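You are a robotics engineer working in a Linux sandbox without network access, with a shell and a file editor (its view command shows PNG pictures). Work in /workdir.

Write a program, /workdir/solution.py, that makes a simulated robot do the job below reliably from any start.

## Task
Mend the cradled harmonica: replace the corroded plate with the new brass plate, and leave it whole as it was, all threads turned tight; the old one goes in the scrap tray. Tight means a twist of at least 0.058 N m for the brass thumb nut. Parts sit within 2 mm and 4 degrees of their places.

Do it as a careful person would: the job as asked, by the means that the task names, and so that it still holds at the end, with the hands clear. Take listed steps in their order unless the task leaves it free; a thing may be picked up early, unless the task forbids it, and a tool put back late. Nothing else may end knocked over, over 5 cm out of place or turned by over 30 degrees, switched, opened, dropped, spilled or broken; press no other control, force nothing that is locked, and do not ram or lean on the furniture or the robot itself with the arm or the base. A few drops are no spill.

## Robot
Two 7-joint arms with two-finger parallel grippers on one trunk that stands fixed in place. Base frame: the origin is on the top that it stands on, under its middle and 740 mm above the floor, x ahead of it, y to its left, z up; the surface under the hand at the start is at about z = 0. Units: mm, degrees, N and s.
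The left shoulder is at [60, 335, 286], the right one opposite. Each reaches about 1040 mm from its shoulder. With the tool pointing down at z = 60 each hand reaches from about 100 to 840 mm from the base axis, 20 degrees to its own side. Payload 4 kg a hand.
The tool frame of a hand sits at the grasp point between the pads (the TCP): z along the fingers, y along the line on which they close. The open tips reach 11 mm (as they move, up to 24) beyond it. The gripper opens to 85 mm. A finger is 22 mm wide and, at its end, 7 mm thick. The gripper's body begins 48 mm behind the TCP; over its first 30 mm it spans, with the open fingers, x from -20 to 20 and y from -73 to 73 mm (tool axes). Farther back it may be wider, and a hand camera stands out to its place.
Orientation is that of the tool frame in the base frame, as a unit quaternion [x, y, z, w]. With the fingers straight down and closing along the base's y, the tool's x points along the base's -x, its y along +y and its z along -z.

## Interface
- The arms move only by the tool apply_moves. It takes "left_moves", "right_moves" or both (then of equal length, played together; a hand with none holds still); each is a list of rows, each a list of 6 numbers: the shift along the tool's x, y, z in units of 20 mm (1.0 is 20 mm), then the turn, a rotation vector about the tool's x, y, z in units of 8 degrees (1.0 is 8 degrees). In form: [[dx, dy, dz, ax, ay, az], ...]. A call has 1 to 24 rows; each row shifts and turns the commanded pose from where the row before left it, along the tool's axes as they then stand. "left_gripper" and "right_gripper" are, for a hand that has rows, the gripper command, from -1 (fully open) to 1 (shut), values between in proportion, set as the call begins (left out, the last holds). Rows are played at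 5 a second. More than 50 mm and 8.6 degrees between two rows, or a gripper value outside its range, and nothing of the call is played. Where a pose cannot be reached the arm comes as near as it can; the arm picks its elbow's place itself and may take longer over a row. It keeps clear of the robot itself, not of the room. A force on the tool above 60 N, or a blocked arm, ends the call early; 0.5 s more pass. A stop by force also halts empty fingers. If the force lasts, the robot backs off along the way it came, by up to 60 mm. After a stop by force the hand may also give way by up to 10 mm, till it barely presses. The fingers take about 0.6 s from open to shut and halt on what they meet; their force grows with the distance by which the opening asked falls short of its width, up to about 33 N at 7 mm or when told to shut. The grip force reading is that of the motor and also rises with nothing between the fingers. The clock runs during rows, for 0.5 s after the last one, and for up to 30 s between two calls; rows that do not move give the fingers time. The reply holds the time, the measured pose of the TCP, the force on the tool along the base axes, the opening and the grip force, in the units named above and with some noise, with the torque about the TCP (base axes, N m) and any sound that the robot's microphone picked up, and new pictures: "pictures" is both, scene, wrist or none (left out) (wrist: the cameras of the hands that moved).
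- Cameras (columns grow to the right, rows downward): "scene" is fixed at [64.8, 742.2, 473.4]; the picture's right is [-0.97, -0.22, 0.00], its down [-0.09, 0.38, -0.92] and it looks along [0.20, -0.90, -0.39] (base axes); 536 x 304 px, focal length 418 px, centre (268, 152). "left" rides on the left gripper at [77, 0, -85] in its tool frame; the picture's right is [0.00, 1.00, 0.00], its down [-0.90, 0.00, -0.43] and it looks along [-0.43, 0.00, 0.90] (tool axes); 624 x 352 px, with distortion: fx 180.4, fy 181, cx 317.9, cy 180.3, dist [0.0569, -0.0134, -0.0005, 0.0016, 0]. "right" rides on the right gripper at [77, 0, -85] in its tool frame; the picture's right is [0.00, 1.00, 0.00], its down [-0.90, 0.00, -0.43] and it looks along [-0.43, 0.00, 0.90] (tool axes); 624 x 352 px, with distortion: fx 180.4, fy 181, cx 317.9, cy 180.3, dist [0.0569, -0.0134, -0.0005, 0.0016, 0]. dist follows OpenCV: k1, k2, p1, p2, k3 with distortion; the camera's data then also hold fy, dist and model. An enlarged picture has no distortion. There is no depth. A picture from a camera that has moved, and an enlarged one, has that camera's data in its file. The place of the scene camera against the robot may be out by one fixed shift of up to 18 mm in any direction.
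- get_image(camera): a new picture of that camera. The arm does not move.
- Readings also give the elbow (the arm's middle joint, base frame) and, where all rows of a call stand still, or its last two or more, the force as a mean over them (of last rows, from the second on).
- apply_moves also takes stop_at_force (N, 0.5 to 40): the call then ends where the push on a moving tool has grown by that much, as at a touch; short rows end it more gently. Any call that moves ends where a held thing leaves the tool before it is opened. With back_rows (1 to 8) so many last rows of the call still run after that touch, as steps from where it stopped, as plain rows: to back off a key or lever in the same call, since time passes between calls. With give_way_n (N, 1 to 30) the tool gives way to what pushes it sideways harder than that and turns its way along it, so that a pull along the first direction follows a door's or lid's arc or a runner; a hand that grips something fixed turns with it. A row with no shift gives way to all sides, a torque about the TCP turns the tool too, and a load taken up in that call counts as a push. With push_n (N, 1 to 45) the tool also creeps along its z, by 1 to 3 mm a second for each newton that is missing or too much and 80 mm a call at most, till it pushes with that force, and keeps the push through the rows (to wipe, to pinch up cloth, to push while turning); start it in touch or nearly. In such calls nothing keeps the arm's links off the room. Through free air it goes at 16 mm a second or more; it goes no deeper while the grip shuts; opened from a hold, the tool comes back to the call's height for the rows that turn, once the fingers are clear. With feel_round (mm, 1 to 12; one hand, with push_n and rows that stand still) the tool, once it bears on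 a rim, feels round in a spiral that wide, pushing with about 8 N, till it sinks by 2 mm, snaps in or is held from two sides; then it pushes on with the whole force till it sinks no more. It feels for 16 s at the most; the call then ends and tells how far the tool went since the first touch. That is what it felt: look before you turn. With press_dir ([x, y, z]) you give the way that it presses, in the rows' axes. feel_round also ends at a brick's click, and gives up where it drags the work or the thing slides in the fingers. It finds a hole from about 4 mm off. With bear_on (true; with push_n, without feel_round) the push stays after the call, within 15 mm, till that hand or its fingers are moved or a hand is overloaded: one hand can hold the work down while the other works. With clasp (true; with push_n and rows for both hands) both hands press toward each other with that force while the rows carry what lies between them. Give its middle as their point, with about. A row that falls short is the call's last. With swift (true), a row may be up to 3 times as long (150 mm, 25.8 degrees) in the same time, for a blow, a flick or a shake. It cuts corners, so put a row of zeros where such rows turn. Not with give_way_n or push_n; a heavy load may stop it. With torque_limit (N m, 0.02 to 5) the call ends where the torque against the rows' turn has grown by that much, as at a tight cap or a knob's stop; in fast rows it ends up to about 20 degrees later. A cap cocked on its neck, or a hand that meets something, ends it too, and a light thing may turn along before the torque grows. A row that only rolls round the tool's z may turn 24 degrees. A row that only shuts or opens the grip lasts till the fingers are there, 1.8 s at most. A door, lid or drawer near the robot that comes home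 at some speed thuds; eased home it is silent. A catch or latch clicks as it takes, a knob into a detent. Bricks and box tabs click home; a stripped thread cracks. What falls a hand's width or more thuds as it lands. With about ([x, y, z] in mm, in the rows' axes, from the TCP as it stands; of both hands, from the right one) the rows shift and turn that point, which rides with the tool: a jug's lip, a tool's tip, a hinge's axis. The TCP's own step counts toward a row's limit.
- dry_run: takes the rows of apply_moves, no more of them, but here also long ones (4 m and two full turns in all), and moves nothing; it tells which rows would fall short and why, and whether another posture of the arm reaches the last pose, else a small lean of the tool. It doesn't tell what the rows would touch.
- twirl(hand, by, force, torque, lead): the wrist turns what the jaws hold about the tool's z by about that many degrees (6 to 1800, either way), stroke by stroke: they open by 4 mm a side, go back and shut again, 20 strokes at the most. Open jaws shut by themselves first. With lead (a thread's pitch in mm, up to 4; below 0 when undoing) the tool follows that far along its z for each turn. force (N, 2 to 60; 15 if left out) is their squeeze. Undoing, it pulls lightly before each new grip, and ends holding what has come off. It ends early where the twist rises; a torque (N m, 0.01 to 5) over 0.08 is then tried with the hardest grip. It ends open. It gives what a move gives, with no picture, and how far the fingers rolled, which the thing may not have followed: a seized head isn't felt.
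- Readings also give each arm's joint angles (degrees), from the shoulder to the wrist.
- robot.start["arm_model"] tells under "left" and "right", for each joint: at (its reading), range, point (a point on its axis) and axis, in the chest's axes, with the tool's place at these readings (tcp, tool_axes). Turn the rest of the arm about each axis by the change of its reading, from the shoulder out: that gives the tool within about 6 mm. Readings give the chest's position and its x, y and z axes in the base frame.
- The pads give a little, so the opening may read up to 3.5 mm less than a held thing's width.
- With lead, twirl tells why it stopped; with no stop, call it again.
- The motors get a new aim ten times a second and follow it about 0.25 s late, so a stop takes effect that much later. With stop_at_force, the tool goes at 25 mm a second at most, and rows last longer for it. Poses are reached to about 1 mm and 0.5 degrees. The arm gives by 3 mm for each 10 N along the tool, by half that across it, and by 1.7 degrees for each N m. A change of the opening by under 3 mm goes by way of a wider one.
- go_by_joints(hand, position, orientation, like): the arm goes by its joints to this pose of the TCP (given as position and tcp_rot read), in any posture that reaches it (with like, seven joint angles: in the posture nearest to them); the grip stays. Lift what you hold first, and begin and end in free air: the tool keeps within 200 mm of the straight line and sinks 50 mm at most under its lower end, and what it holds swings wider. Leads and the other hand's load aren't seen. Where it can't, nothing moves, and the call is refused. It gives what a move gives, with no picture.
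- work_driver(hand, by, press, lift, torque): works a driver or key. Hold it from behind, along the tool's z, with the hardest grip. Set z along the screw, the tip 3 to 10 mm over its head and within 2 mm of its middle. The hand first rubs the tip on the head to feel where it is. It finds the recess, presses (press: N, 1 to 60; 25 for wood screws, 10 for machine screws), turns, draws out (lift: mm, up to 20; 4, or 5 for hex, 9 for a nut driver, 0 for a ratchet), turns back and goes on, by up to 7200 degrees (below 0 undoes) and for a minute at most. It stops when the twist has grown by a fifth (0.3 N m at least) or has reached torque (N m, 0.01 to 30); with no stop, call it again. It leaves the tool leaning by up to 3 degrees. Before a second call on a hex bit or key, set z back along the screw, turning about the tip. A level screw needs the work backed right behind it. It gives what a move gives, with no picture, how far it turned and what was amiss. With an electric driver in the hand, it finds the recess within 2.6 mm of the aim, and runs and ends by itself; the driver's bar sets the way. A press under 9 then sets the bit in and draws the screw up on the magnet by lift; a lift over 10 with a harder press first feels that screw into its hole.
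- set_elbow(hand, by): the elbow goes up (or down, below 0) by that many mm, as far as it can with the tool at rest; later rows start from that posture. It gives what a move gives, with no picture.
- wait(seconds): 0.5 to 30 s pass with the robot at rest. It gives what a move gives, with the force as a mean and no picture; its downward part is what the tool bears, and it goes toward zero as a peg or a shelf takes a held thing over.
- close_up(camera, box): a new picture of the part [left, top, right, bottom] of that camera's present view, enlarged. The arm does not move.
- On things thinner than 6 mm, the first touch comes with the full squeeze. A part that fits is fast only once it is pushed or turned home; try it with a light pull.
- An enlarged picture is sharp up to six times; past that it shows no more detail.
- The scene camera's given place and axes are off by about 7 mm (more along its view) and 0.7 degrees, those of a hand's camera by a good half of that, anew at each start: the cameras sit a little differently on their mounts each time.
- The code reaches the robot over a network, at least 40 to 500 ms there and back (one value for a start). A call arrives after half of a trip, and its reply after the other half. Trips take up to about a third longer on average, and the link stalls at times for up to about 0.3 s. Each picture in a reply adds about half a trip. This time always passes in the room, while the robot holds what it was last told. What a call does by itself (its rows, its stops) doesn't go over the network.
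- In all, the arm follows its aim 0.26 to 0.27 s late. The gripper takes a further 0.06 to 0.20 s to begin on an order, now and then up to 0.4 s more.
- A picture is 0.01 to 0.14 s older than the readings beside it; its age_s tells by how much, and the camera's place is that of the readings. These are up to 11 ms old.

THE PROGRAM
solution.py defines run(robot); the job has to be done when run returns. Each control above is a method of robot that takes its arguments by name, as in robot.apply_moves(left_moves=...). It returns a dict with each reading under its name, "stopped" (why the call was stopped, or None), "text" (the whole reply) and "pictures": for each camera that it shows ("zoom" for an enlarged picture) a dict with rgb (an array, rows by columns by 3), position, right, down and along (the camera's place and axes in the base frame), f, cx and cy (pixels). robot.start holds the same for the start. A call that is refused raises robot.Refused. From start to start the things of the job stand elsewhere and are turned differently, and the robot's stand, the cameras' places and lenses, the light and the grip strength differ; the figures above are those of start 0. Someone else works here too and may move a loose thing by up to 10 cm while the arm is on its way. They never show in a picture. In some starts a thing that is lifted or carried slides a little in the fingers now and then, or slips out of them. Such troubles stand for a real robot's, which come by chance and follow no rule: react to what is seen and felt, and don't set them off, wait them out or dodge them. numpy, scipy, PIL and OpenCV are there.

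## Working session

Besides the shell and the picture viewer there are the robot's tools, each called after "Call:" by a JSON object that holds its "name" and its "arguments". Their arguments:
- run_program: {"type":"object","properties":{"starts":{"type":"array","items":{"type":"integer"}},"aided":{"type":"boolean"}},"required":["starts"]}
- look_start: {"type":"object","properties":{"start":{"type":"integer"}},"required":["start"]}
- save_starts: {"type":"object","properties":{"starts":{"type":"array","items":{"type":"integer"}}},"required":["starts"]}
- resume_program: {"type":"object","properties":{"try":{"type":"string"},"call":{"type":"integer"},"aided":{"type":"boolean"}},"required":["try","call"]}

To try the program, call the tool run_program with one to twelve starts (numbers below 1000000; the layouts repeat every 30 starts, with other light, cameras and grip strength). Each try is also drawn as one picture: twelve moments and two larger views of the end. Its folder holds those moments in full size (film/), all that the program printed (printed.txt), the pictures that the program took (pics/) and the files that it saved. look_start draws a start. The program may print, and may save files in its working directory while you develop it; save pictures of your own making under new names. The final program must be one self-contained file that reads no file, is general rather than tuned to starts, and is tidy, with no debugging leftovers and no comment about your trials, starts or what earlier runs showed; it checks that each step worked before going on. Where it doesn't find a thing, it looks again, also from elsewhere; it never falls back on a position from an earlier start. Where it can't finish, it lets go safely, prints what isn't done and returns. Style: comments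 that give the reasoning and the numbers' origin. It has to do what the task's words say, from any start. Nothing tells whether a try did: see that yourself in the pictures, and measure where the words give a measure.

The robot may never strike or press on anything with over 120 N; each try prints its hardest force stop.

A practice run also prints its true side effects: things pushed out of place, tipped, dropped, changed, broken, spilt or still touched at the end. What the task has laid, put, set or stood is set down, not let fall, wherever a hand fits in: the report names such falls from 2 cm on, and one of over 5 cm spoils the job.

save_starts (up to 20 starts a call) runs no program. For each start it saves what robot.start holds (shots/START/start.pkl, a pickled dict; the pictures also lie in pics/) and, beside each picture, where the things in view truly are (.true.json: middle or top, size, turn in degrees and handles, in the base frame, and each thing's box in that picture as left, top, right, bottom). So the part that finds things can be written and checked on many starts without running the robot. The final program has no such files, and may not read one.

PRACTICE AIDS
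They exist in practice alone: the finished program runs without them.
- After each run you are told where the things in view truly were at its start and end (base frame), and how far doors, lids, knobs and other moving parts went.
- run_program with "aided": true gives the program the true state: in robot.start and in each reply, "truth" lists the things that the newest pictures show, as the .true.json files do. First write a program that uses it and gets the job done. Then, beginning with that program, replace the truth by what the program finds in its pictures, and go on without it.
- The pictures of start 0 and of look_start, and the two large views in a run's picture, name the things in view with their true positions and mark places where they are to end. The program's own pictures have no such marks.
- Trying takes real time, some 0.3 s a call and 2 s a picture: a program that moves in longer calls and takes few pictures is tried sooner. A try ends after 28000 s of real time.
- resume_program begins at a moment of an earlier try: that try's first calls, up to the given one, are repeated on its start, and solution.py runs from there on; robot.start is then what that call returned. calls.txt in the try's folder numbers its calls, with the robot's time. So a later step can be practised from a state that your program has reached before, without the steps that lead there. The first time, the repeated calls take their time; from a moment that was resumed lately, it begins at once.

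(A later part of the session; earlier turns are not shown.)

Call:
{"name": "run_program", "arguments": {"starts": [30,32,34,39], "aided": true}}

```text
start 30: the program ran to its end; ended at 1128 s after 645 calls; force stops 0; side effects: none; picture: runs/029_start30/film.png
truly, at the start (base frame, mm): brass plate middle [212.0, -120.0, 18.0], turned -90.0 degrees; wooden comb middle [217.0, 95.0, 33.0], turned -90.0 degrees; silver plate middle [217.0, 95.0, 39.0], turned -90.0 degrees; top cover middle [217.0, 95.0, 43.0], turned -90.0 degrees; brass thumb nut middle [217.0, 168.0, 47.0], turned -90.0 degrees; brass thumb nut middle [217.0, 22.0, 47.0], turned -90.0 degrees; corroded plate middle [217.0, 95.0, 28.0], turned -90.0 degrees; harp scrap top [317.0, -115.0, 13.0], turned -90.0 degrees; scrap tray middle [317.0, -115.0, 19.0], turned -90.0 degrees; harmonica leaflet middle [505.0, 90.0, 133.0], turned -97.0 degrees; blue plug middle [459.0, -278.0, 6.0], turned -90.0 degrees; blue patch lead middle [362.0, -301.0, 3.0]; blue plug middle [459.0, -324.0, 6.0], turned -90.0 degrees; trackball ball middle [214.0, -299.0, 31.0], turned 101.0 degrees; small white dish middle [214.0, -299.0, 10.0], turned -79.0 degrees; repair board middle [262.0, 95.0, 13.0], turned -90.0 degrees
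truly, at the end (base frame, mm): brass plate middle [212.0, -120.0, 18.0], turned -90.0 degrees; wooden comb middle [217.0, 96.0, 34.0], turned -90.0 degrees; silver plate middle [217.0, 96.0, 39.0], turned -90.0 degrees; top cover middle [324.0, 144.0, 12.0], turned -90.0 degrees; brass thumb nut middle [217.0, 213.0, 15.0], turned 157.0 degrees; brass thumb nut middle [216.0, -18.0, 15.0], turned 157.0 degrees; corroded plate middle [217.0, 96.0, 28.0], turned -90.0 degrees; harp scrap top [317.0, -115.0, 13.0], turned -90.0 degrees; repair board middle [262.0, 95.0, 13.0], turned -90.0 degrees; lower cover middle [217.0, 96.0, 34.0], turned -90.0 degrees; harmonica leaflet middle [505.0, 90.0, 133.0], turned -97.0 degrees; scrap tray middle [317.0, -115.0, 19.0], turned -90.0 degrees; red t-shirt middle [347.0, 683.0, 48.0]; white tub middle [325.0, 675.0, 43.0], turned -90.0 degrees; red patch lead middle [362.0, 492.0, 3.0]; red plug middle [459.0, 468.0, 6.0], turned -90.0 degrees
top cover: the top cover can't be got straight into the hand
top cover: the fingers missed the top cover
top cover: the top cover doesn't go over the studs
top cover: the fingers missed the top cover
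top cover: the top cover doesn't go over the studs
top cover: the top cover can't be got straight into the hand
FAILED top cover 27 six tries with the top cover failed

start 32: the program ran to its end; ended at 1294 s after 747 calls; force stops 0; side effects: none; picture: runs/029_start32/film.png
truly, at the start (base frame, mm): brass plate middle [262.0, -170.0, 18.0], turned -90.0 degrees; wooden comb middle [267.0, 45.0, 33.0], turned -90.0 degrees; silver plate middle [267.0, 45.0, 39.0], turned -90.0 degrees; top cover middle [267.0, 45.0, 43.0], turned -90.0 degrees; brass thumb nut middle [267.0, 118.0, 47.0], turned -90.0 degrees; brass thumb nut middle [267.0, -28.0, 47.0], turned -90.0 degrees; corroded plate middle [267.0, 45.0, 28.0], turned -90.0 degrees; harmonica leaflet middle [556.0, 17.0, 133.0], turned -97.0 degrees; repair board middle [312.0, 45.0, 13.0], turned -90.0 degrees; lower cover middle [267.0, 45.0, 34.0], turned -90.0 degrees; blue plug middle [509.0, -328.0, 6.0], turned -90.0 degrees; blue patch lead middle [412.0, -351.0, 3.0]; blue plug middle [509.0, -373.0, 6.0], turned -90.0 degrees; trackball ball middle [276.0, -366.0, 31.0], turned 95.0 degrees; small white dish middle [276.0, -366.0, 10.0], turned -85.0 degrees; green t-shirt middle [369.0, -539.0, 50.0]
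truly, at the end (base frame, mm): brass plate middle [262.0, -167.0, 18.0], turned -90.0 degrees; wooden comb middle [266.0, 49.0, 34.0], turned -90.0 degrees; silver plate middle [266.0, 49.0, 39.0], turned -90.0 degrees; top cover middle [374.0, -62.0, 12.0], turned -90.0 degrees; brass thumb nut middle [266.0, 169.0, 15.0], turned 157.0 degrees; brass thumb nut middle [267.0, -64.0, 15.0], turned 157.0 degrees; corroded plate middle [267.0, 49.0, 28.0], turned -90.0 degrees; harp scrap top [166.0, -181.0, 4.0], turned -96.0 degrees; repair board middle [312.0, 48.0, 13.0], turned -90.0 degrees; lower cover middle [267.0, 49.0, 34.0], turned -90.0 degrees; harmonica leaflet middle [556.0, 17.0, 133.0], turned -97.0 degrees; scrap tray middle [166.0, -181.0, 10.0], turned -96.0 degrees; blue patch lead middle [412.0, -351.0, 3.0]; blue plug middle [509.0, -328.0, 6.0], turned -90.0 degrees; red t-shirt middle [397.0, 633.0, 48.0]; trackball ball middle [276.0, -366.0, 31.0], turned 95.0 degrees
top cover: the fingers missed the top cover
top cover: the fingers missed the top cover
top cover: the fingers missed the top cover
top cover: the fingers missed the top cover
top cover: a move was stopped (stopped in row 2 (right hand): the force on the tool changed by as much as was asked; the commanded pose now lies on the row's line, as far along as the tool got)
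top cover: the top cover can't be got straight into the hand
top cover: the top cover can't be got straight into the hand
top cover: the top cover can't be got straight into the hand
top cover: the top cover can't be got straight into the hand
FAILED top cover 28 six tries with the top cover failed

start 34: the program ran to its end; ended at 1063 s after 519 calls; force stops 0; side effects: none; picture: runs/029_start34/film.png
truly, at the start (base frame, mm): brass plate middle [212.0, -120.0, 18.0], turned -90.0 degrees; wooden comb middle [217.0, 95.0, 33.0], turned -90.0 degrees; silver plate middle [217.0, 95.0, 39.0], turned -90.0 degrees; top cover middle [217.0, 95.0, 43.0], turned -90.0 degrees; brass thumb nut middle [217.0, 22.0, 47.0], turned -90.0 degrees; corroded plate middle [217.0, 95.0, 28.0], turned -90.0 degrees; harp scrap top [317.0, -115.0, 13.0], turned -90.0 degrees; harmonica leaflet middle [503.0, -17.0, 133.0], turned -87.0 degrees; red plug middle [459.0, 469.0, 6.0], turned -90.0 degrees; scrap tray middle [317.0, -115.0, 19.0], turned -90.0 degrees; red plug middle [459.0, 514.0, 6.0], turned -90.0 degrees; red patch lead middle [362.0, 492.0, 3.0]; blue plug middle [459.0, -278.0, 6.0], turned -90.0 degrees; blue plug middle [459.0, -323.0, 6.0], turned -90.0 degrees; blue patch lead middle [362.0, -301.0, 3.0]; repair board middle [262.0, 95.0, 13.0], turned -90.0 degrees
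truly, at the end (base frame, mm): brass plate middle [212.0, -120.0, 18.0], turned -90.0 degrees; wooden comb middle [217.0, 96.0, 34.0], turned -90.0 degrees; silver plate middle [217.0, 96.0, 39.0], turned -90.0 degrees; top cover middle [243.0, 100.0, 21.0], turned -90.0 degrees; brass thumb nut middle [217.0, 213.0, 15.0], turned 157.0 degrees; brass thumb nut middle [217.0, -18.0, 15.0], turned 157.0 degrees; corroded plate middle [217.0, 96.0, 28.0], turned -90.0 degrees; harp scrap top [317.0, -115.0, 13.0], turned -90.0 degrees; repair board middle [262.0, 95.0, 13.0], turned -90.0 degrees; lower cover middle [217.0, 96.0, 34.0], turned -90.0 degrees; scrap tray middle [317.0, -115.0, 19.0], turned -90.0 degrees; harmonica leaflet middle [532.0, -27.0, 133.0], turned -91.0 degrees; trackball ball middle [222.0, -296.0, 31.0], turned 90.0 degrees; small white dish middle [222.0, -296.0, 10.0], turned -90.0 degrees; red t-shirt middle [347.0, 683.0, 48.0]; blue patch lead middle [362.0, -301.0, 3.0]
top cover: the top cover isn't to be seen
top cover: the top cover isn't to be seen
top cover: the top cover isn't to be seen
top cover: the top cover isn't to be seen
top cover: the top cover isn't to be seen
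top cover: the top cover isn't to be seen
FAILED top cover 9 six tries with the top cover failed

start 39: the program ran to its end; ended at 1294 s after 598 calls; force stops 0; side effects: none; picture: runs/029_start39/film.png
truly, at the start (base frame, mm): brass plate middle [212.0, -120.0, 18.0], turned -90.0 degrees; wooden comb middle [217.0, 95.0, 33.0], turned -90.0 degrees; silver plate middle [217.0, 95.0, 39.0], turned -90.0 degrees; top cover middle [217.0, 95.0, 43.0], turned -90.0 degrees; brass thumb nut middle [217.0, 168.0, 47.0], turned -90.0 degrees; brass thumb nut middle [217.0, 22.0, 47.0], turned -90.0 degrees; corroded plate middle [217.0, 95.0, 28.0], turned -90.0 degrees; harp scrap top [317.0, -115.0, 13.0], turned -90.0 degrees; harmonica leaflet middle [500.0, 95.0, 133.0], turned -90.0 degrees; scrap tray middle [317.0, -115.0, 19.0], turned -90.0 degrees; red plug middle [459.0, 468.0, 6.0], turned -90.0 degrees; red plug middle [459.0, 514.0, 6.0], turned -90.0 degrees; red patch lead middle [362.0, 492.0, 3.0]; repair board middle [262.0, 95.0, 13.0], turned -90.0 degrees; lower cover middle [217.0, 95.0, 34.0], turned -90.0 degrees; blue plug middle [459.0, -278.0, 6.0], turned -90.0 degrees
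truly, at the end (base frame, mm): brass plate middle [212.0, -120.0, 18.0], turned -90.0 degrees; wooden comb middle [217.0, 96.0, 34.0], turned -90.0 degrees; silver plate middle [217.0, 96.0, 39.0], turned -90.0 degrees; top cover middle [250.0, 109.0, 12.0], turned -90.0 degrees; brass thumb nut middle [217.0, 215.0, 15.0], turned 157.0 degrees; brass thumb nut middle [216.0, -18.0, 15.0], turned 157.0 degrees; corroded plate middle [217.0, 96.0, 28.0], turned -90.0 degrees; harp scrap top [317.0, -115.0, 13.0], turned -90.0 degrees; lower cover middle [217.0, 96.0, 34.0], turned -90.0 degrees; repair board middle [262.0, 95.0, 13.0], turned -90.0 degrees; harmonica leaflet middle [500.0, 95.0, 133.0], turned -90.0 degrees; red t-shirt middle [347.0, 683.0, 48.0]; scrap tray middle [317.0, -115.0, 19.0], turned -90.0 degrees; red patch lead middle [362.0, 492.0, 3.0]; white tub middle [325.0, 675.0, 43.0], turned -90.0 degrees; red plug middle [459.0, 468.0, 6.0], turned -90.0 degrees
top cover: the fingers missed the top cover
top cover: the fingers missed the top cover
top cover: the fingers missed the top cover
top cover: the fingers missed the top cover
top cover: the fingers missed the top cover
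top cover: the fingers missed the top cover
FAILED top cover 38 six tries with the top cover failed
```

```bash
cd /workdir && ls && cat build.sh lg.sh && wc -l dev/*.py && cat dev/a_vision.py
```

```text
__pycache__
build.sh
crop.py
dev
dev_v1
dev_v2
dev_v3
lg.sh
mont.py
pics
runs
shots
solution.py
start0
truths.py
#!/bin/bash
cd /workdir
if [ "$1" = final ]; then cat dev/a_vision.py dev/b_hand.py dev/c_job.py | grep -v '#dbg$' > solution.py
else cat dev/a_vision.py dev/b_hand.py dev/c_job.py dev/z_dbg.py $1 > solution.py; fi
python3 -m py_compile solution.py && echo built
#!/bin/bash
# summary of a run's log
for d in "$@"; do echo "== $d"; grep -E "${P:-SETBACK|JUMP|measure|twirl|felt|^fit|overlap|set down|in tray|nut foot|tray sides|touch}" $d/log.txt | cut -c1-${W:-170}; done
   377 dev/a_vision.py
   194 dev/b_hand.py
   634 dev/c_job.py
    21 dev/e1.py
   112 dev/e10.py
    43 dev/e11.py
    23 dev/e12.py
    20 dev/e13.py
    29 dev/e2.py
    19 dev/e3.py
    14 dev/e4.py
    15 dev/e5.py
    10 dev/e6.py
    21 dev/e7.py
    19 dev/e8.py
    20 dev/e9.py
    37 dev/lib0.py
   107 dev/lib1.py
    73 dev/lib2.py
     5 dev/load.py
    20 dev/t1.py
    12 dev/t2.py
    13 dev/t3.py
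    94 dev/vis.py
    49 dev/x1.py
    69 dev/x2.py
    41 dev/x3.py
    36 dev/x4.py
    41 dev/z_dbg.py
  2168 total
"""Mends the cradled harmonica with the right hand and its camera.

Lengths are in mm and angles in degrees, in the base frame. A heading is the
direction in the table's plane in which the tool's x, and so the camera's side
of the hand, points; for a long part it is the direction of its red dot.
"""
from collections import namedtuple
from contextlib import suppress
from functools import partial
from itertools import islice, product

import cv2
import numpy as np
from scipy.optimize import least_squares
from scipy.spatial.transform import Rotation as Rot

BOARD = 9.0
RAIL = 17.0
LENGTH = 162.0
HALF_SPAN = 73.0
HOLE = 2.55
STUD_TIP = 47.5
NUT_SEAT, NUT_FREE, NUT_HEIGHT = 41.2, 45.4, 11.0
NUT_RINGS = (2.25, 6.6)
STUD_RINGS = (1.0, 2.0)
TRAY = (200.0, 70.0)
CARRY = 52.5

Part = namedtuple("Part", "name width seat face top tips colour")
COVER = Part("top cover", 28, 40.2, 1.0, 5.8, 0.6, "metal")
SILVER = Part("silver plate", 30, 38.4, 1.8, 1.8, -3.8, "metal")
COMB = Part("comb", 28, 28.4, 10.0, 10.0, 2.5, "brown")
OLD = Part("corroded plate", 30, 26.6, 1.8, 1.8, -3.5, "olive")
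BRASS = Part("brass plate", 30, 26.6, 1.8, 1.8, -3.5, "brass")
NUTS = [Part(f"{side} nut", 13.2, NUT_SEAT, NUT_HEIGHT, NUT_HEIGHT, 2.8, "brass") for side in ("left", "right")]

Place = namedtuple("Place", "centre heading pitch", defaults=[0.0])
Hold = namedtuple("Hold", "shift lean")


class Trouble(Exception):
    """A step didn't work."""


class Lost(Trouble):
    """The harmonica isn't where it was taken to be."""


class Stopped(Trouble):
    """A move didn't get to its end."""


class Slipped(Trouble):
    """The hand no longer holds what it took."""


def along(heading):
    return np.array([np.cos(np.radians(heading)), np.sin(np.radians(heading)), 0.0])


def heading_of(vector):
    """Between -90 and 270: the wrist's range is centred on 90."""
    return (np.degrees(np.arctan2(vector[1], vector[0])) + 90) % 360 - 90


def at_height(point, z):
    return np.array([point[0], point[1], z], float)


def apart(a, b):
    return float(np.hypot(a[0] - b[0], a[1] - b[1]))


def frame(place):
    return Rot.from_euler("ZY", [place.heading, -place.pitch], degrees=True)


def holes_of(part, place):
    return place.centre + frame(place).apply([[HALF_SPAN, 0, part.face], [-HALF_SPAN, 0, part.face]])


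def toward(heading, other):
    """Of a line's two directions, the one nearer to the other heading."""
    return heading_of(along(heading) * (1 if along(heading) @ along(other) >= 0 else -1))


# ---------------------------------------------------------------- seeing

class View:
    """One picture, with the camera's place corrected by the error of its mount."""

    def __init__(self, picture, mount, laden=False):
        self.picture, self.laden = picture, laden
        self.rgb = np.asarray(picture["rgb"], np.float32)
        self.lens = np.array([picture["f"], picture.get("fy", picture["f"])])
        self.centre = np.array([picture["cx"], picture["cy"]])
        self.dist = picture.get("dist", np.zeros(5))
        self.remount(mount)

    def remount(self, mount):
        axes = np.array([self.picture[k] for k in ("right", "down", "along")], float).T
        self.eye = np.array(self.picture["position"], float) + axes @ mount[:3]
        self.axes = axes @ Rot.from_rotvec(np.radians(mount[3:])).as_matrix()

    def slopes(self, points):
        q = (np.asarray(points, float) - self.eye) @ self.axes
        depth = np.maximum(q[..., 2], 1e-3)
        return np.clip(q[..., 0] / depth, -2, 2), np.clip(q[..., 1] / depth, -1.2, 1.2)

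    def pixels(self, points):
        x, y = self.slopes(points)
        k1, k2, p1, p2, k3 = self.dist
        r = x * x + y * y
        gain = 1 + r * (k1 + r * (k2 + r * k3))
        u = x * gain + 2 * p1 * x * y + p2 * (r + 2 * x * x)
        v = y * gain + 2 * p2 * x * y + p1 * (r + 2 * y * y)
        return np.stack([u, v], -1) * self.lens + self.centre

    def sample(self, points):
        uv = self.pixels(points).astype(np.float32)
        image = cv2.remap(self.rgb, uv[..., 0], uv[..., 1], cv2.INTER_CUBIC, borderMode=cv2.BORDER_REPLICATE)
        return np.maximum(image, 0)

    def shows(self, points):
        """Whether the points are in the picture and clear of the wedge that the fingers fill."""
        uv = self.pixels(points)
        x, y = self.slopes(points)
        fingers = (y > 0.12) & (np.abs(x) < 0.45 + 1.3 * (y - 0.12))
        load = self.laden & (np.abs(x) < 0.19) & (y > -0.62)
        return (uv > 0).all(-1) & (uv < np.array(self.rgb.shape[1::-1]) - 1).all(-1) & ~fingers & ~load

    def slide(self, point, z):
        """The point at another height on the same line of sight."""
        return self.eye + (point - self.eye) * (z - self.eye[2]) / (point[2] - self.eye[2])


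def level_grid(centre, half, res):
    steps = np.arange(-int(half / res), int(half / res) + 1) * res
    x, y = np.meshgrid(steps, steps)
    return np.asarray(centre, float) + np.stack([x, y, 0 * x], -1)


def colours(image):
    """Sorts pixels by the ratios of their channels, which shade and exposure hardly change."""
    r, g, b = np.moveaxis(np.log(image + 8), -1, 0)
    green, red = g - r > 0.1, g - r < -0.62
    brass = (b - g < -0.62) & ~red & ~green
    return {"green": green, "red": red, "brass": brass,
            "metal": ~green & (g - r > -0.25) & (b - g > -0.42),
            "brown": ~green & ~brass & (g - r > -0.75),
            "olive": ~red & (b - g < -0.4) & (g < np.log(130))}


def edge_field(image, blur, faint):
    """Edge directions as doubled angles, so that light on dark and dark on light count alike."""
    level = cv2.GaussianBlur(np.log(image + 20), (0, 0), blur)
    gx, gy = (cv2.Sobel(level, cv2.CV_32F, dx, 1 - dx, scale=1 / 8) for dx in (1, 0))
    power = (gx * gx + gy * gy).sum(-1) + faint ** 2
    return (gx * gx - gy * gy).sum(-1) / power, (2 * gx * gy).sum(-1) / power


def gather(image, points, weights):
    """For each pixel, the weighted mean of the image at these offsets from it."""
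    half = np.ceil(np.abs(points).max(0)).astype(int) + 1
    kernel = np.zeros((2 * half[1] + 1, 2 * half[0] + 1), np.float32)
    at = np.round(points + half).astype(int)
    np.add.at(kernel, (at[:, 1], at[:, 0]), weights / len(points))
    return cv2.filter2D(image.astype(np.float32), -1, kernel, borderType=cv2.BORDER_CONSTANT)


def edge_match(field, points, normals):
    """For each pixel, how well (-1 to 1) the edges round it follow an outline."""
    return gather(field[0], points, np.cos(2 * normals)) + gather(field[1], points, np.sin(2 * normals))


FINE = 0.15
TURN = np.arange(72) * np.pi / 36
SPOKES = np.stack([np.cos(TURN), np.sin(TURN), 0 * TURN], -1)


def fit_ring(view, centre, radius):
    """The middle of the circle through the steepest place on each spoke, outliers weighted down."""
    steps = np.arange(-0.65, 0.66, 0.04)
    rows = np.c_[SPOKES[:, :2], np.ones(len(TURN))]
    for _ in range(2):
        level = np.sqrt(view.sample(centre + SPOKES[:, None] * (radius + steps)[None, :, None]) + 5)
        level = cv2.GaussianBlur(level, (0, 0), 2, sigmaY=0.6)
        slope = np.linalg.norm(cv2.Sobel(level, -1, 1, 0), axis=-1)[:, 5:-5]
        found = steps[5:-5][slope.argmax(1)]
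        trust = np.minimum(slope.max(1) / (np.median(slope.max(1)) + 1e-6), 1)
        fit = np.zeros(3)
        for width in (0.4, 0.25, 0.15, 0.1):
            weight = trust / (1 + ((found - rows @ fit) / width) ** 2)
            fit = np.linalg.lstsq(rows * weight[:, None], found * weight, rcond=None)[0]
        centre = centre + [fit[0], fit[1], 0]
    return centre


def ring_map(view, guess, radii, reach, margin):
    """A fine grid round the guess, its edges, and how well circles about each of its points fit."""
    grid = level_grid(guess, reach + margin, FINE)
    field = edge_field(view.sample(grid), 0.2 / FINE, 0.12 * FINE)
    score = np.mean([edge_match(field, SPOKES[:, :2] * r / FINE, TURN) for r in radii], 0)
    score[np.linalg.norm(grid - guess, axis=-1) > reach] = -1
    return grid, field, score


def find_ring(radii, view, guesses, reach):
    """The middle of level, concentric circles near one of the guesses, or None."""
    best, middle = 0.6, None
    for guess in guesses:
        grid, _, score = ring_map(view, guess, radii, reach, max(radii) + 1)
        if score.max() > best:
            best, middle = score.max(), grid[np.unravel_index(score.argmax(), score.shape)]
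    log("ring", radii, "score %.2f" % best, "at", middle, "from", guesses[0])  #dbg
    return None if middle is None else fit_ring(view, middle, radii[0])


def find_hole(part, view, guesses, reach):
    """The middle of the hole in one end of the part near one of the guesses, or None.

    The red dot and the spots of rust are just as round, so the part's end has to fit as well:
    the hole lies on the middle line, 8 mm from the end.
    """
    t, end, flank = np.linspace(-0.85, 0.85, 20), LENGTH / 2 - HALF_SPAN, 0.5j * part.width
    turns = np.radians(np.arange(0, 360, 2))[:, None]
    rim = np.r_[end + t * flank, t * end + flank, t * end - flank] * np.exp(1j * turns) / FINE
    normals = 2 * (turns + np.repeat([0, np.pi / 2, np.pi / 2], len(t)))
    best, middle = 0.72, None
    for guess in guesses:
        grid, field, ring = ring_map(view, guess, [HOLE], reach, 18)
        for at in peaks(grid, ring, 4, 3):
            on = (np.rint(at[0] + rim.imag).astype(int), np.rint(at[1] + rim.real).astype(int))
            if ring[at] > 0.5:
                score = (ring[at] + (field[0][on] * np.cos(normals) + field[1][on] * np.sin(normals)).mean(1).max()) / 2
                if score > best:
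                    best, middle = score, grid[at]
    log("hole", "score %.2f" % best, "at", middle, "from", guesses[0])  #dbg
    return None if middle is None else fit_ring(view, middle, HOLE)


def crossing(first, a, second, b):
    """Where the lines of sight to a and b meet, or None if they pass more than 1 mm apart."""
    u, v = a - first.eye, b - second.eye
    s, t = np.linalg.lstsq(np.c_[u, -v], second.eye - first.eye, rcond=None)[0]
    point = first.eye + s * u
    return point if np.linalg.norm(point - second.eye - t * v) < 1 else None


def redness(view, hole, outward):
    """How red the reddest 3 mm patch at this end of a part is."""
    a, b = np.meshgrid(np.arange(-22, 6, 0.5), np.arange(-12, 12, 0.5))
    points = hole + a[..., None] * along(outward) + b[..., None] * along(outward + 90)
    r, g, _ = np.moveaxis(np.log(view.sample(points) + 8), -1, 0)
    return float(cv2.blur(r - g, (6, 6)).max())


def box_points(size, heading, step):
    """Points that fill a rectangle about the origin, and how far inside its edge each lies."""
    a, b = np.meshgrid(*[np.linspace(-s / 2, s / 2, int(s / step) + 1) for s in size])
    inset = np.minimum(size[0] / 2 - np.abs(a), size[1] / 2 - np.abs(b)).ravel()
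    return np.outer(a, along(heading)[:2]) + np.outer(b, along(heading + 90)[:2]), inset


def outline(size, heading):
    """Points on a rectangle's sides, with their normals; the ends count as much as the flanks."""
    t = np.linspace(-0.45, 0.45, 30)
    u, v = along(heading)[:2] * size[0], along(heading + 90)[:2] * size[1]
    points = [np.outer(t, u) + v / 2, np.outer(t, u) - v / 2, np.outer(t, v) + u / 2, np.outer(t, v) - u / 2]
    return np.vstack(points), np.radians(heading + np.repeat([90, 90, 0, 0], len(t)))


def score_boxes(view, near, reach, size, colour, headings, res):
    """For each point of a grid, the best heading of the rectangle there and its score (up to 1)."""
    grid = level_grid(near, reach + size[0] / 2 + 12, res)
    image, seen = view.sample(grid), view.shows(grid)
    field = [part * seen for part in edge_field(image, 1.2, 0.03 * res)]
    match = np.where(seen, colours(image)[colour], 0.4)
    best, turn = np.full(seen.shape, -1.0), np.zeros(seen.shape)
    for heading in headings:
        points, inset = box_points(np.add(size, 16), heading, res)
        inside, outside = inset > 10, inset < 5
        contrast = inside / inside.mean() - outside / outside.mean()
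        edge, normals = outline(size, heading)
        score = 0.6 * gather(match, points / res, contrast) + 0.4 * edge_match(field, edge / res, normals)
        turn[score > best] = heading
        best = np.maximum(best, score)
    best[np.linalg.norm(grid - near, axis=-1) > reach] = -1
    return grid, turn, best


def peaks(grid, score, count, gap):
    """Indices of the highest scores, at least the gap apart."""
    score = score.copy()
    for _ in range(count):
        at = np.unravel_index(score.argmax(), score.shape)
        score[np.linalg.norm(grid - grid[at], axis=-1) < gap] = -np.inf
        yield at


def refine_box(view, guess, heights, size, colour, res=1.2):
    """The best fit of the rectangle within 9 mm and 4 degrees of the guess, as (score, place)."""
    fits = []
    for z in heights:
        grid, turn, score = score_boxes(view, view.slide(guess.centre, z), 9, size, colour,
                                        guess.heading + np.arange(-4, 5), res)
        at, = peaks(grid, score, 1, 0)
        fits.append((score[at], Place(grid[at], turn[at] % 180)))
    return max(fits, key=lambda fit: fit[0])


def find_boxes(view, near, reach, heights, size, colour, count):
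    """The likeliest places of a level rectangle of this size and colour, as (score, place), best first."""
    grid, turn, score = score_boxes(view, at_height(near, np.mean(heights)), reach, size, colour,
                                    np.arange(0, 180, 5), 3.0)
    found = [refine_box(view, Place(grid[at], turn[at]), heights, size, colour) for at in peaks(grid, score, count, 20)]
    log("boxes", colour, [("%.2f" % s, p.centre, float(p.heading)) for s, p in found])  #dbg
    return sorted(found, key=lambda fit: -fit[0])


def tray_is_at(view, tray):
    """Whether it is red 6 mm inside, and not red 6 mm outside, each side of the tray that is in sight."""
    for margin in (-12, 12):
        edge, _ = outline(np.add(TRAY, margin), tray.heading)
        points = (tray.centre + np.c_[edge, np.zeros(len(edge))]).reshape(4, -1, 3)
        seen = view.shows(points)
        wrong = (colours(view.sample(points))["red"] != (margin < 0)) & seen
        log("tray sides", margin, wrong.sum(1), seen.sum(1))  #dbg
        if (wrong.sum(1) > 0.3 * seen.sum(1) + 2).any():
            return False
    return True


def find_nuts(view, near, reach, count):
    """The likeliest places of a nut: a brass patch of its size with an edge all round."""
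    res = 0.7
    grid = level_grid(near, reach + 15, res)
    image, seen = view.sample(grid), view.shows(grid)
    kinds = colours(image)
    match = (0.7 * kinds["brass"] + 0.3 * ~kinds["green"]) * seen
    field = [part * seen for part in edge_field(image, 1.2, 0.03 * res)]
    ring = SPOKES[:, :2] / res
    score = gather(match, ring * 4.5, 1.0) - gather(match, ring * 11, 1.0) + 0.5 * edge_match(field, ring * 7, TURN)
    score[np.linalg.norm(grid - near, axis=-1) > reach] = -1
    log("nuts", [("%.2f" % score[at], grid[at]) for at in peaks(grid, score, count, 12)])  #dbg
    return [grid[at] for at in peaks(grid, score, count, 12)]


class FreeRoom:
    """A map of the bare, green board, from which places to put things are handed out."""
    RES = 1.5

    def __init__(self, view, centre):
        self.grid = level_grid(at_height(centre, BOARD), 250, self.RES)
        self.free = colours(view.sample(self.grid))["green"] & view.shows(self.grid)

    def crowding(self, sizes, heading, margin):
        shapes = [box_points(np.add(size, margin), heading, self.RES)[0] / self.RES for size in sizes]
        return sum(1 - gather(self.free, shape, 1.0) for shape in shapes)

    def claim(self, near, heading, sizes):
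        """A place near the given one where all these concentric rectangles are free, roomy if it can be."""
        options = []
        for turn in (0, 90):
            crowded = self.crowding(sizes, heading + turn, 0)
            cost = (np.linalg.norm(self.grid - near, axis=-1) + turn / 3 + 8000 * crowded
                    + 200 * self.crowding(sizes, heading + turn, 16))
            at = np.unravel_index(cost.argmin(), cost.shape)
            options.append((cost[at], crowded[at], Place(self.grid[at], heading + turn)))
        _, crowded, place = min(options, key=lambda option: option[0])
        log("claim", place, crowded)  #dbg
        if crowded > 0.03:
            raise Trouble("there is no room on the board to put the parts down")
        inside = np.abs(frame(place).inv().apply((self.grid - place.centre).reshape(-1, 3))[:, :2])
        for size in sizes:
            self.free &= ~(inside < np.divide(size, 2)).all(1).reshape(self.free.shape)
        return place
```

```bash
cd /workdir && cat dev/b_hand.py
```

```text
# ---------------------------------------------------------------- moving

SHOULDER = np.array([60.0, -335.0, 286.0])
WRIST = 309.5
CAMERA = np.array([77.0, 0.0, -85.0])
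STILL = [[0.0] * 6]
HOVER = 90.0


def facing(heading, lean=0.0):
    """The tool pointing down; a lean swings the fingers toward the heading."""
    return Rot.from_euler("ZY", [heading + 180, 180 + lean], degrees=True)


def tip_reach(width):
    """How far the fingertips stand beyond the TCP at this opening."""
    return float(np.interp(width, [14, 30, 40, 60, 85], [24.4, 23.4, 22.4, 18.6, 10.9]))


def in_reach(point, heading, lean=0.0):
    """The elbow's range keeps the wrist 243 to 735 mm from the shoulder; the trunk and the arms' feet take 120 mm.

    The upper arm (421 mm) stands straight up when the wrist is a forearm (314 mm) from the point
    above the shoulder. There joints 1 and 3 wind up against each other, so the wrist keeps away.
    """
    turn = facing(heading, lean)
    wrist = point - turn.apply([0, 0, WRIST])
    posts = (SHOULDER, SHOULDER * [1, -1, 1], SHOULDER * 0)
    clear = all(apart(p, post) > 120 for p in (point, point + turn.apply(CAMERA), wrist) for post in posts)
    return clear and 248 < np.linalg.norm(wrist - SHOULDER) < 726 and np.linalg.norm(wrist - SHOULDER - [0, 0, 421]) > 345


def pose_for(place, hold):
    """The hand's (point, heading, lean) when what it holds is at this place."""
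    return place.centre + frame(place).apply(hold.shift), place.heading, place.pitch + hold.lean


class Hand:
    """The right hand. Rows are relative to the commanded pose, so that pose is tracked as the aim."""

    def __init__(self, robot):
        self.robot = robot
        self.z_error = 0.0
        self.mount = np.zeros(6)
        self.held_width = None
        self.heading = 90.0
        self.lens = robot.start["pictures"]["right"]
        self.read(robot.start)
        self.anchor()

    def read(self, reply):
        self.reply = reply
        self.p = np.array(reply["right_position"], float) - [0, 0, self.z_error]
        self.turn = Rot.from_quat(reply["right_tcp_rot"])
        ahead = self.turn.apply([1, 0, 0])
        self.heading += (heading_of(ahead) - self.heading + 180) % 360 - 180
        self.lean = np.degrees(np.arcsin(ahead[2]))
        self.width = reply["right_grip_width"]
        self.force = np.array(reply.get("right_mean force", reply["right_ft_force"]), float)

    def anchor(self):
        self.aim, self.aim_turn = self.p, self.turn

    def play(self, rows, width=None, **how):
        """Plays rows; returns why they were cut short, or None."""
        if width is not None:
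            how["right_gripper"] = float(np.clip(1 - 2 * width / 85, -1, 1))
        for first in range(0, len(rows), 24):
            some = np.array(rows[first:first + 24], float)
            # Halfway through the rows' roll is within half a turn of wherever they stop.
            self.heading -= 4 * some[:, 5].sum()
            self.read(self.robot.apply_moves(right_moves=some.tolist(), **how))
            stop = self.reply["stopped"] or ("out of reach" if "out of reach" in self.reply["text"] else None)
            trace(self, rows, width, how)  #dbg
            # After a stop, and in calls that push, the robot aims anew from where the tool is.
            if stop or "push_n" in how:
                self.anchor()
            if self.held_width and (self.width < self.held_width - 3 or "left the tool" in (stop or "")):
                self.held_width = None
                raise Slipped("it slipped out of the fingers")
            if stop:
                return stop
        return None

    def move(self, point, heading=None, lean=0.0, step=25.0, width=None, still=0):
        """A straight move through free air; without a heading the hand doesn't turn."""
        point, start = np.array(point, float), self.aim_turn
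        turn = start if heading is None else facing(heading, lean)
        swing = np.radians([0, 0, 0 if heading is None else heading - self.heading])
        rest = (start.inv() * Rot.from_rotvec(-swing) * turn).as_rotvec()
        angle = np.degrees(np.linalg.norm(swing) + np.linalg.norm(rest))
        n = int(np.ceil(max(np.linalg.norm(point - self.aim) / step, angle / 8, 1)))
        turns = [Rot.from_rotvec(swing * i / n) * start * Rot.from_rotvec(rest * i / n) for i in range(n + 1)]
        rows = [np.r_[a.inv().apply(point - self.aim) / (20 * n), (a.inv() * b).as_rotvec(degrees=True) / 8]
                for a, b in zip(turns, turns[1:])]
        among_things = point[2] < min(HOVER - 1, self.aim[2] + 3)
        self.aim, self.aim_turn = point, turn
        stop = self.play(rows + STILL * still, width, **({"stop_at_force": 4} if among_things else {}))
        if stop:
            raise Stopped(f"a move was stopped ({stop})")
        # Each reading is the aim plus scatter, so a share of it keeps the tracked aim from drifting.
        self.aim = point + 0.3 * (self.p - point)
        self.aim_turn = turn * Rot.from_rotvec(0.3 * (turn.inv() * self.turn).as_rotvec())

    def lower(self, point):
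        """Goes down to the point; tells whether it met something before."""
        try:
            self.move(point, step=12)
        except Stopped:
            return True
        return False

    def settle(self, point, heading, lean=0.0, across=0.7, high=0.7, askew=0.6):
        """Every move lands with about 0.5 mm of scatter, so it is repeated till it lands close enough."""
        for attempt in range(40):
            slack = 1 + max(0, attempt - 12) * 0.06
            if (apart(self.p, point) < across * slack and abs(self.p[2] - point[2]) < high * slack
                    and np.degrees((facing(heading, lean).inv() * self.turn).magnitude()) < askew * slack):
                return
            self.move(point, heading, lean, step=4)
        raise Trouble("the hand doesn't come to rest where it should")

    def roll(self, angle, width=None, **how):
        """Turns about the tool's z, clockwise from above; with a width, the fingers go there first."""
        n = max(int(np.ceil(abs(angle) / (8 if "about" in how else 24))), 1)
        self.aim_turn = self.aim_turn * Rot.from_euler("z", angle, degrees=True)
        return self.play(STILL * (width is not None) + [[0, 0, 0, 0, 0, angle / (8 * n)]] * n, width, **how)

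    def rise(self, z, step=15.0):
        if z > self.p[2] + 1:
            self.move(at_height(self.p, z), step=step)

    def travel(self, point, heading, lean=0.0, width=None):
        """Up, across and down, so that nothing is swept off the board."""
        z = max(min(self.p[2], HOVER), point[2])
        if min(z, HOVER) > self.p[2] + 3:
            self.rise(min(z, HOVER))
        if abs(self.heading - heading) > 60 and abs(self.lean) < 2 and not self.held_width:
            self.roll(self.heading - heading)
        self.move(at_height(point, z), heading, lean, width=width, still=1)
        if z > point[2] + 1:
            self.move(point, step=15, still=1)

    def nose(self, way, force, distance):
        """Creeps up (1) or down (-1). Unlike rows, this has next to no sideways scatter."""
        # The robot creeps by about 2.2 mm a second, or 0.45 mm a row, for each newton.
        rows = int(np.clip(distance / (0.45 * force), 3, 12))
        before = self.p[2]
        self.play(STILL * rows, push_n=force, press_dir=self.turn.inv().apply([0, 0, way]).tolist())
        return way * (self.p[2] - before)

    def sink(self, z, force=1.5):
        """Sinks to z; tells whether the tool came to bear on something before."""
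        for _ in range(40):
            left = self.p[2] - z
            if left < 0.3:
                return False
            if self.nose(-1, force, 0.8 * left) < 0.25 and self.force[2] > 0.4 * force:
                break
        return True

    def draw_up(self, z):
        """Rises to z unless the load is caught; a pull of 3 N harms nothing."""
        while self.p[2] < z:
            if self.nose(1, 3, z - self.p[2] + 1) < 0.3:
                return False
        return True

    def grip(self, width):
        self.held_width = None
        self.play(STILL * 2, width)

    def twirl(self, **how):
        reply = self.robot.twirl(hand="right", **how)
        self.read(reply)
        self.anchor()
        log("twirl", {k: v for k, v in reply.items() if not k.startswith(("left", "right", "chest", "text", "truth", "pictures"))}, self.heading)  #dbg
        return reply

    def look(self):
        return View(self.robot.get_image(camera="right")["pictures"]["right"], self.mount, bool(self.held_width))

    def look_at(self, point, half=0.0):
        """A close-up of the place, at least so many mm to each side; 104 px of the view is six times."""
        axes = self.turn.apply([[0, 1, 0], [-0.903, 0, -0.43], [-0.43, 0, 0.903]])
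        wide = View({**self.lens, "position": self.p + self.turn.apply(CAMERA),
                     "right": axes[0], "down": axes[1], "along": axes[2]}, self.mount)
        corners = wide.pixels(point + np.array([[-1, -1, 0], [-1, 1, 0], [1, -1, 0], [1, 1, 0]]) * half)
        middle = wide.pixels(point)
        low, high = np.minimum(corners.min(0), middle - [52, 36]), np.maximum(corners.max(0), middle + [52, 36])
        box = [int(v) for v in (*np.clip(low, 0, [600, 330]), *np.clip(high, 20, [624, 352]))]
        return View(self.robot.close_up(camera="right", box=box)["pictures"]["zoom"], self.mount)
```

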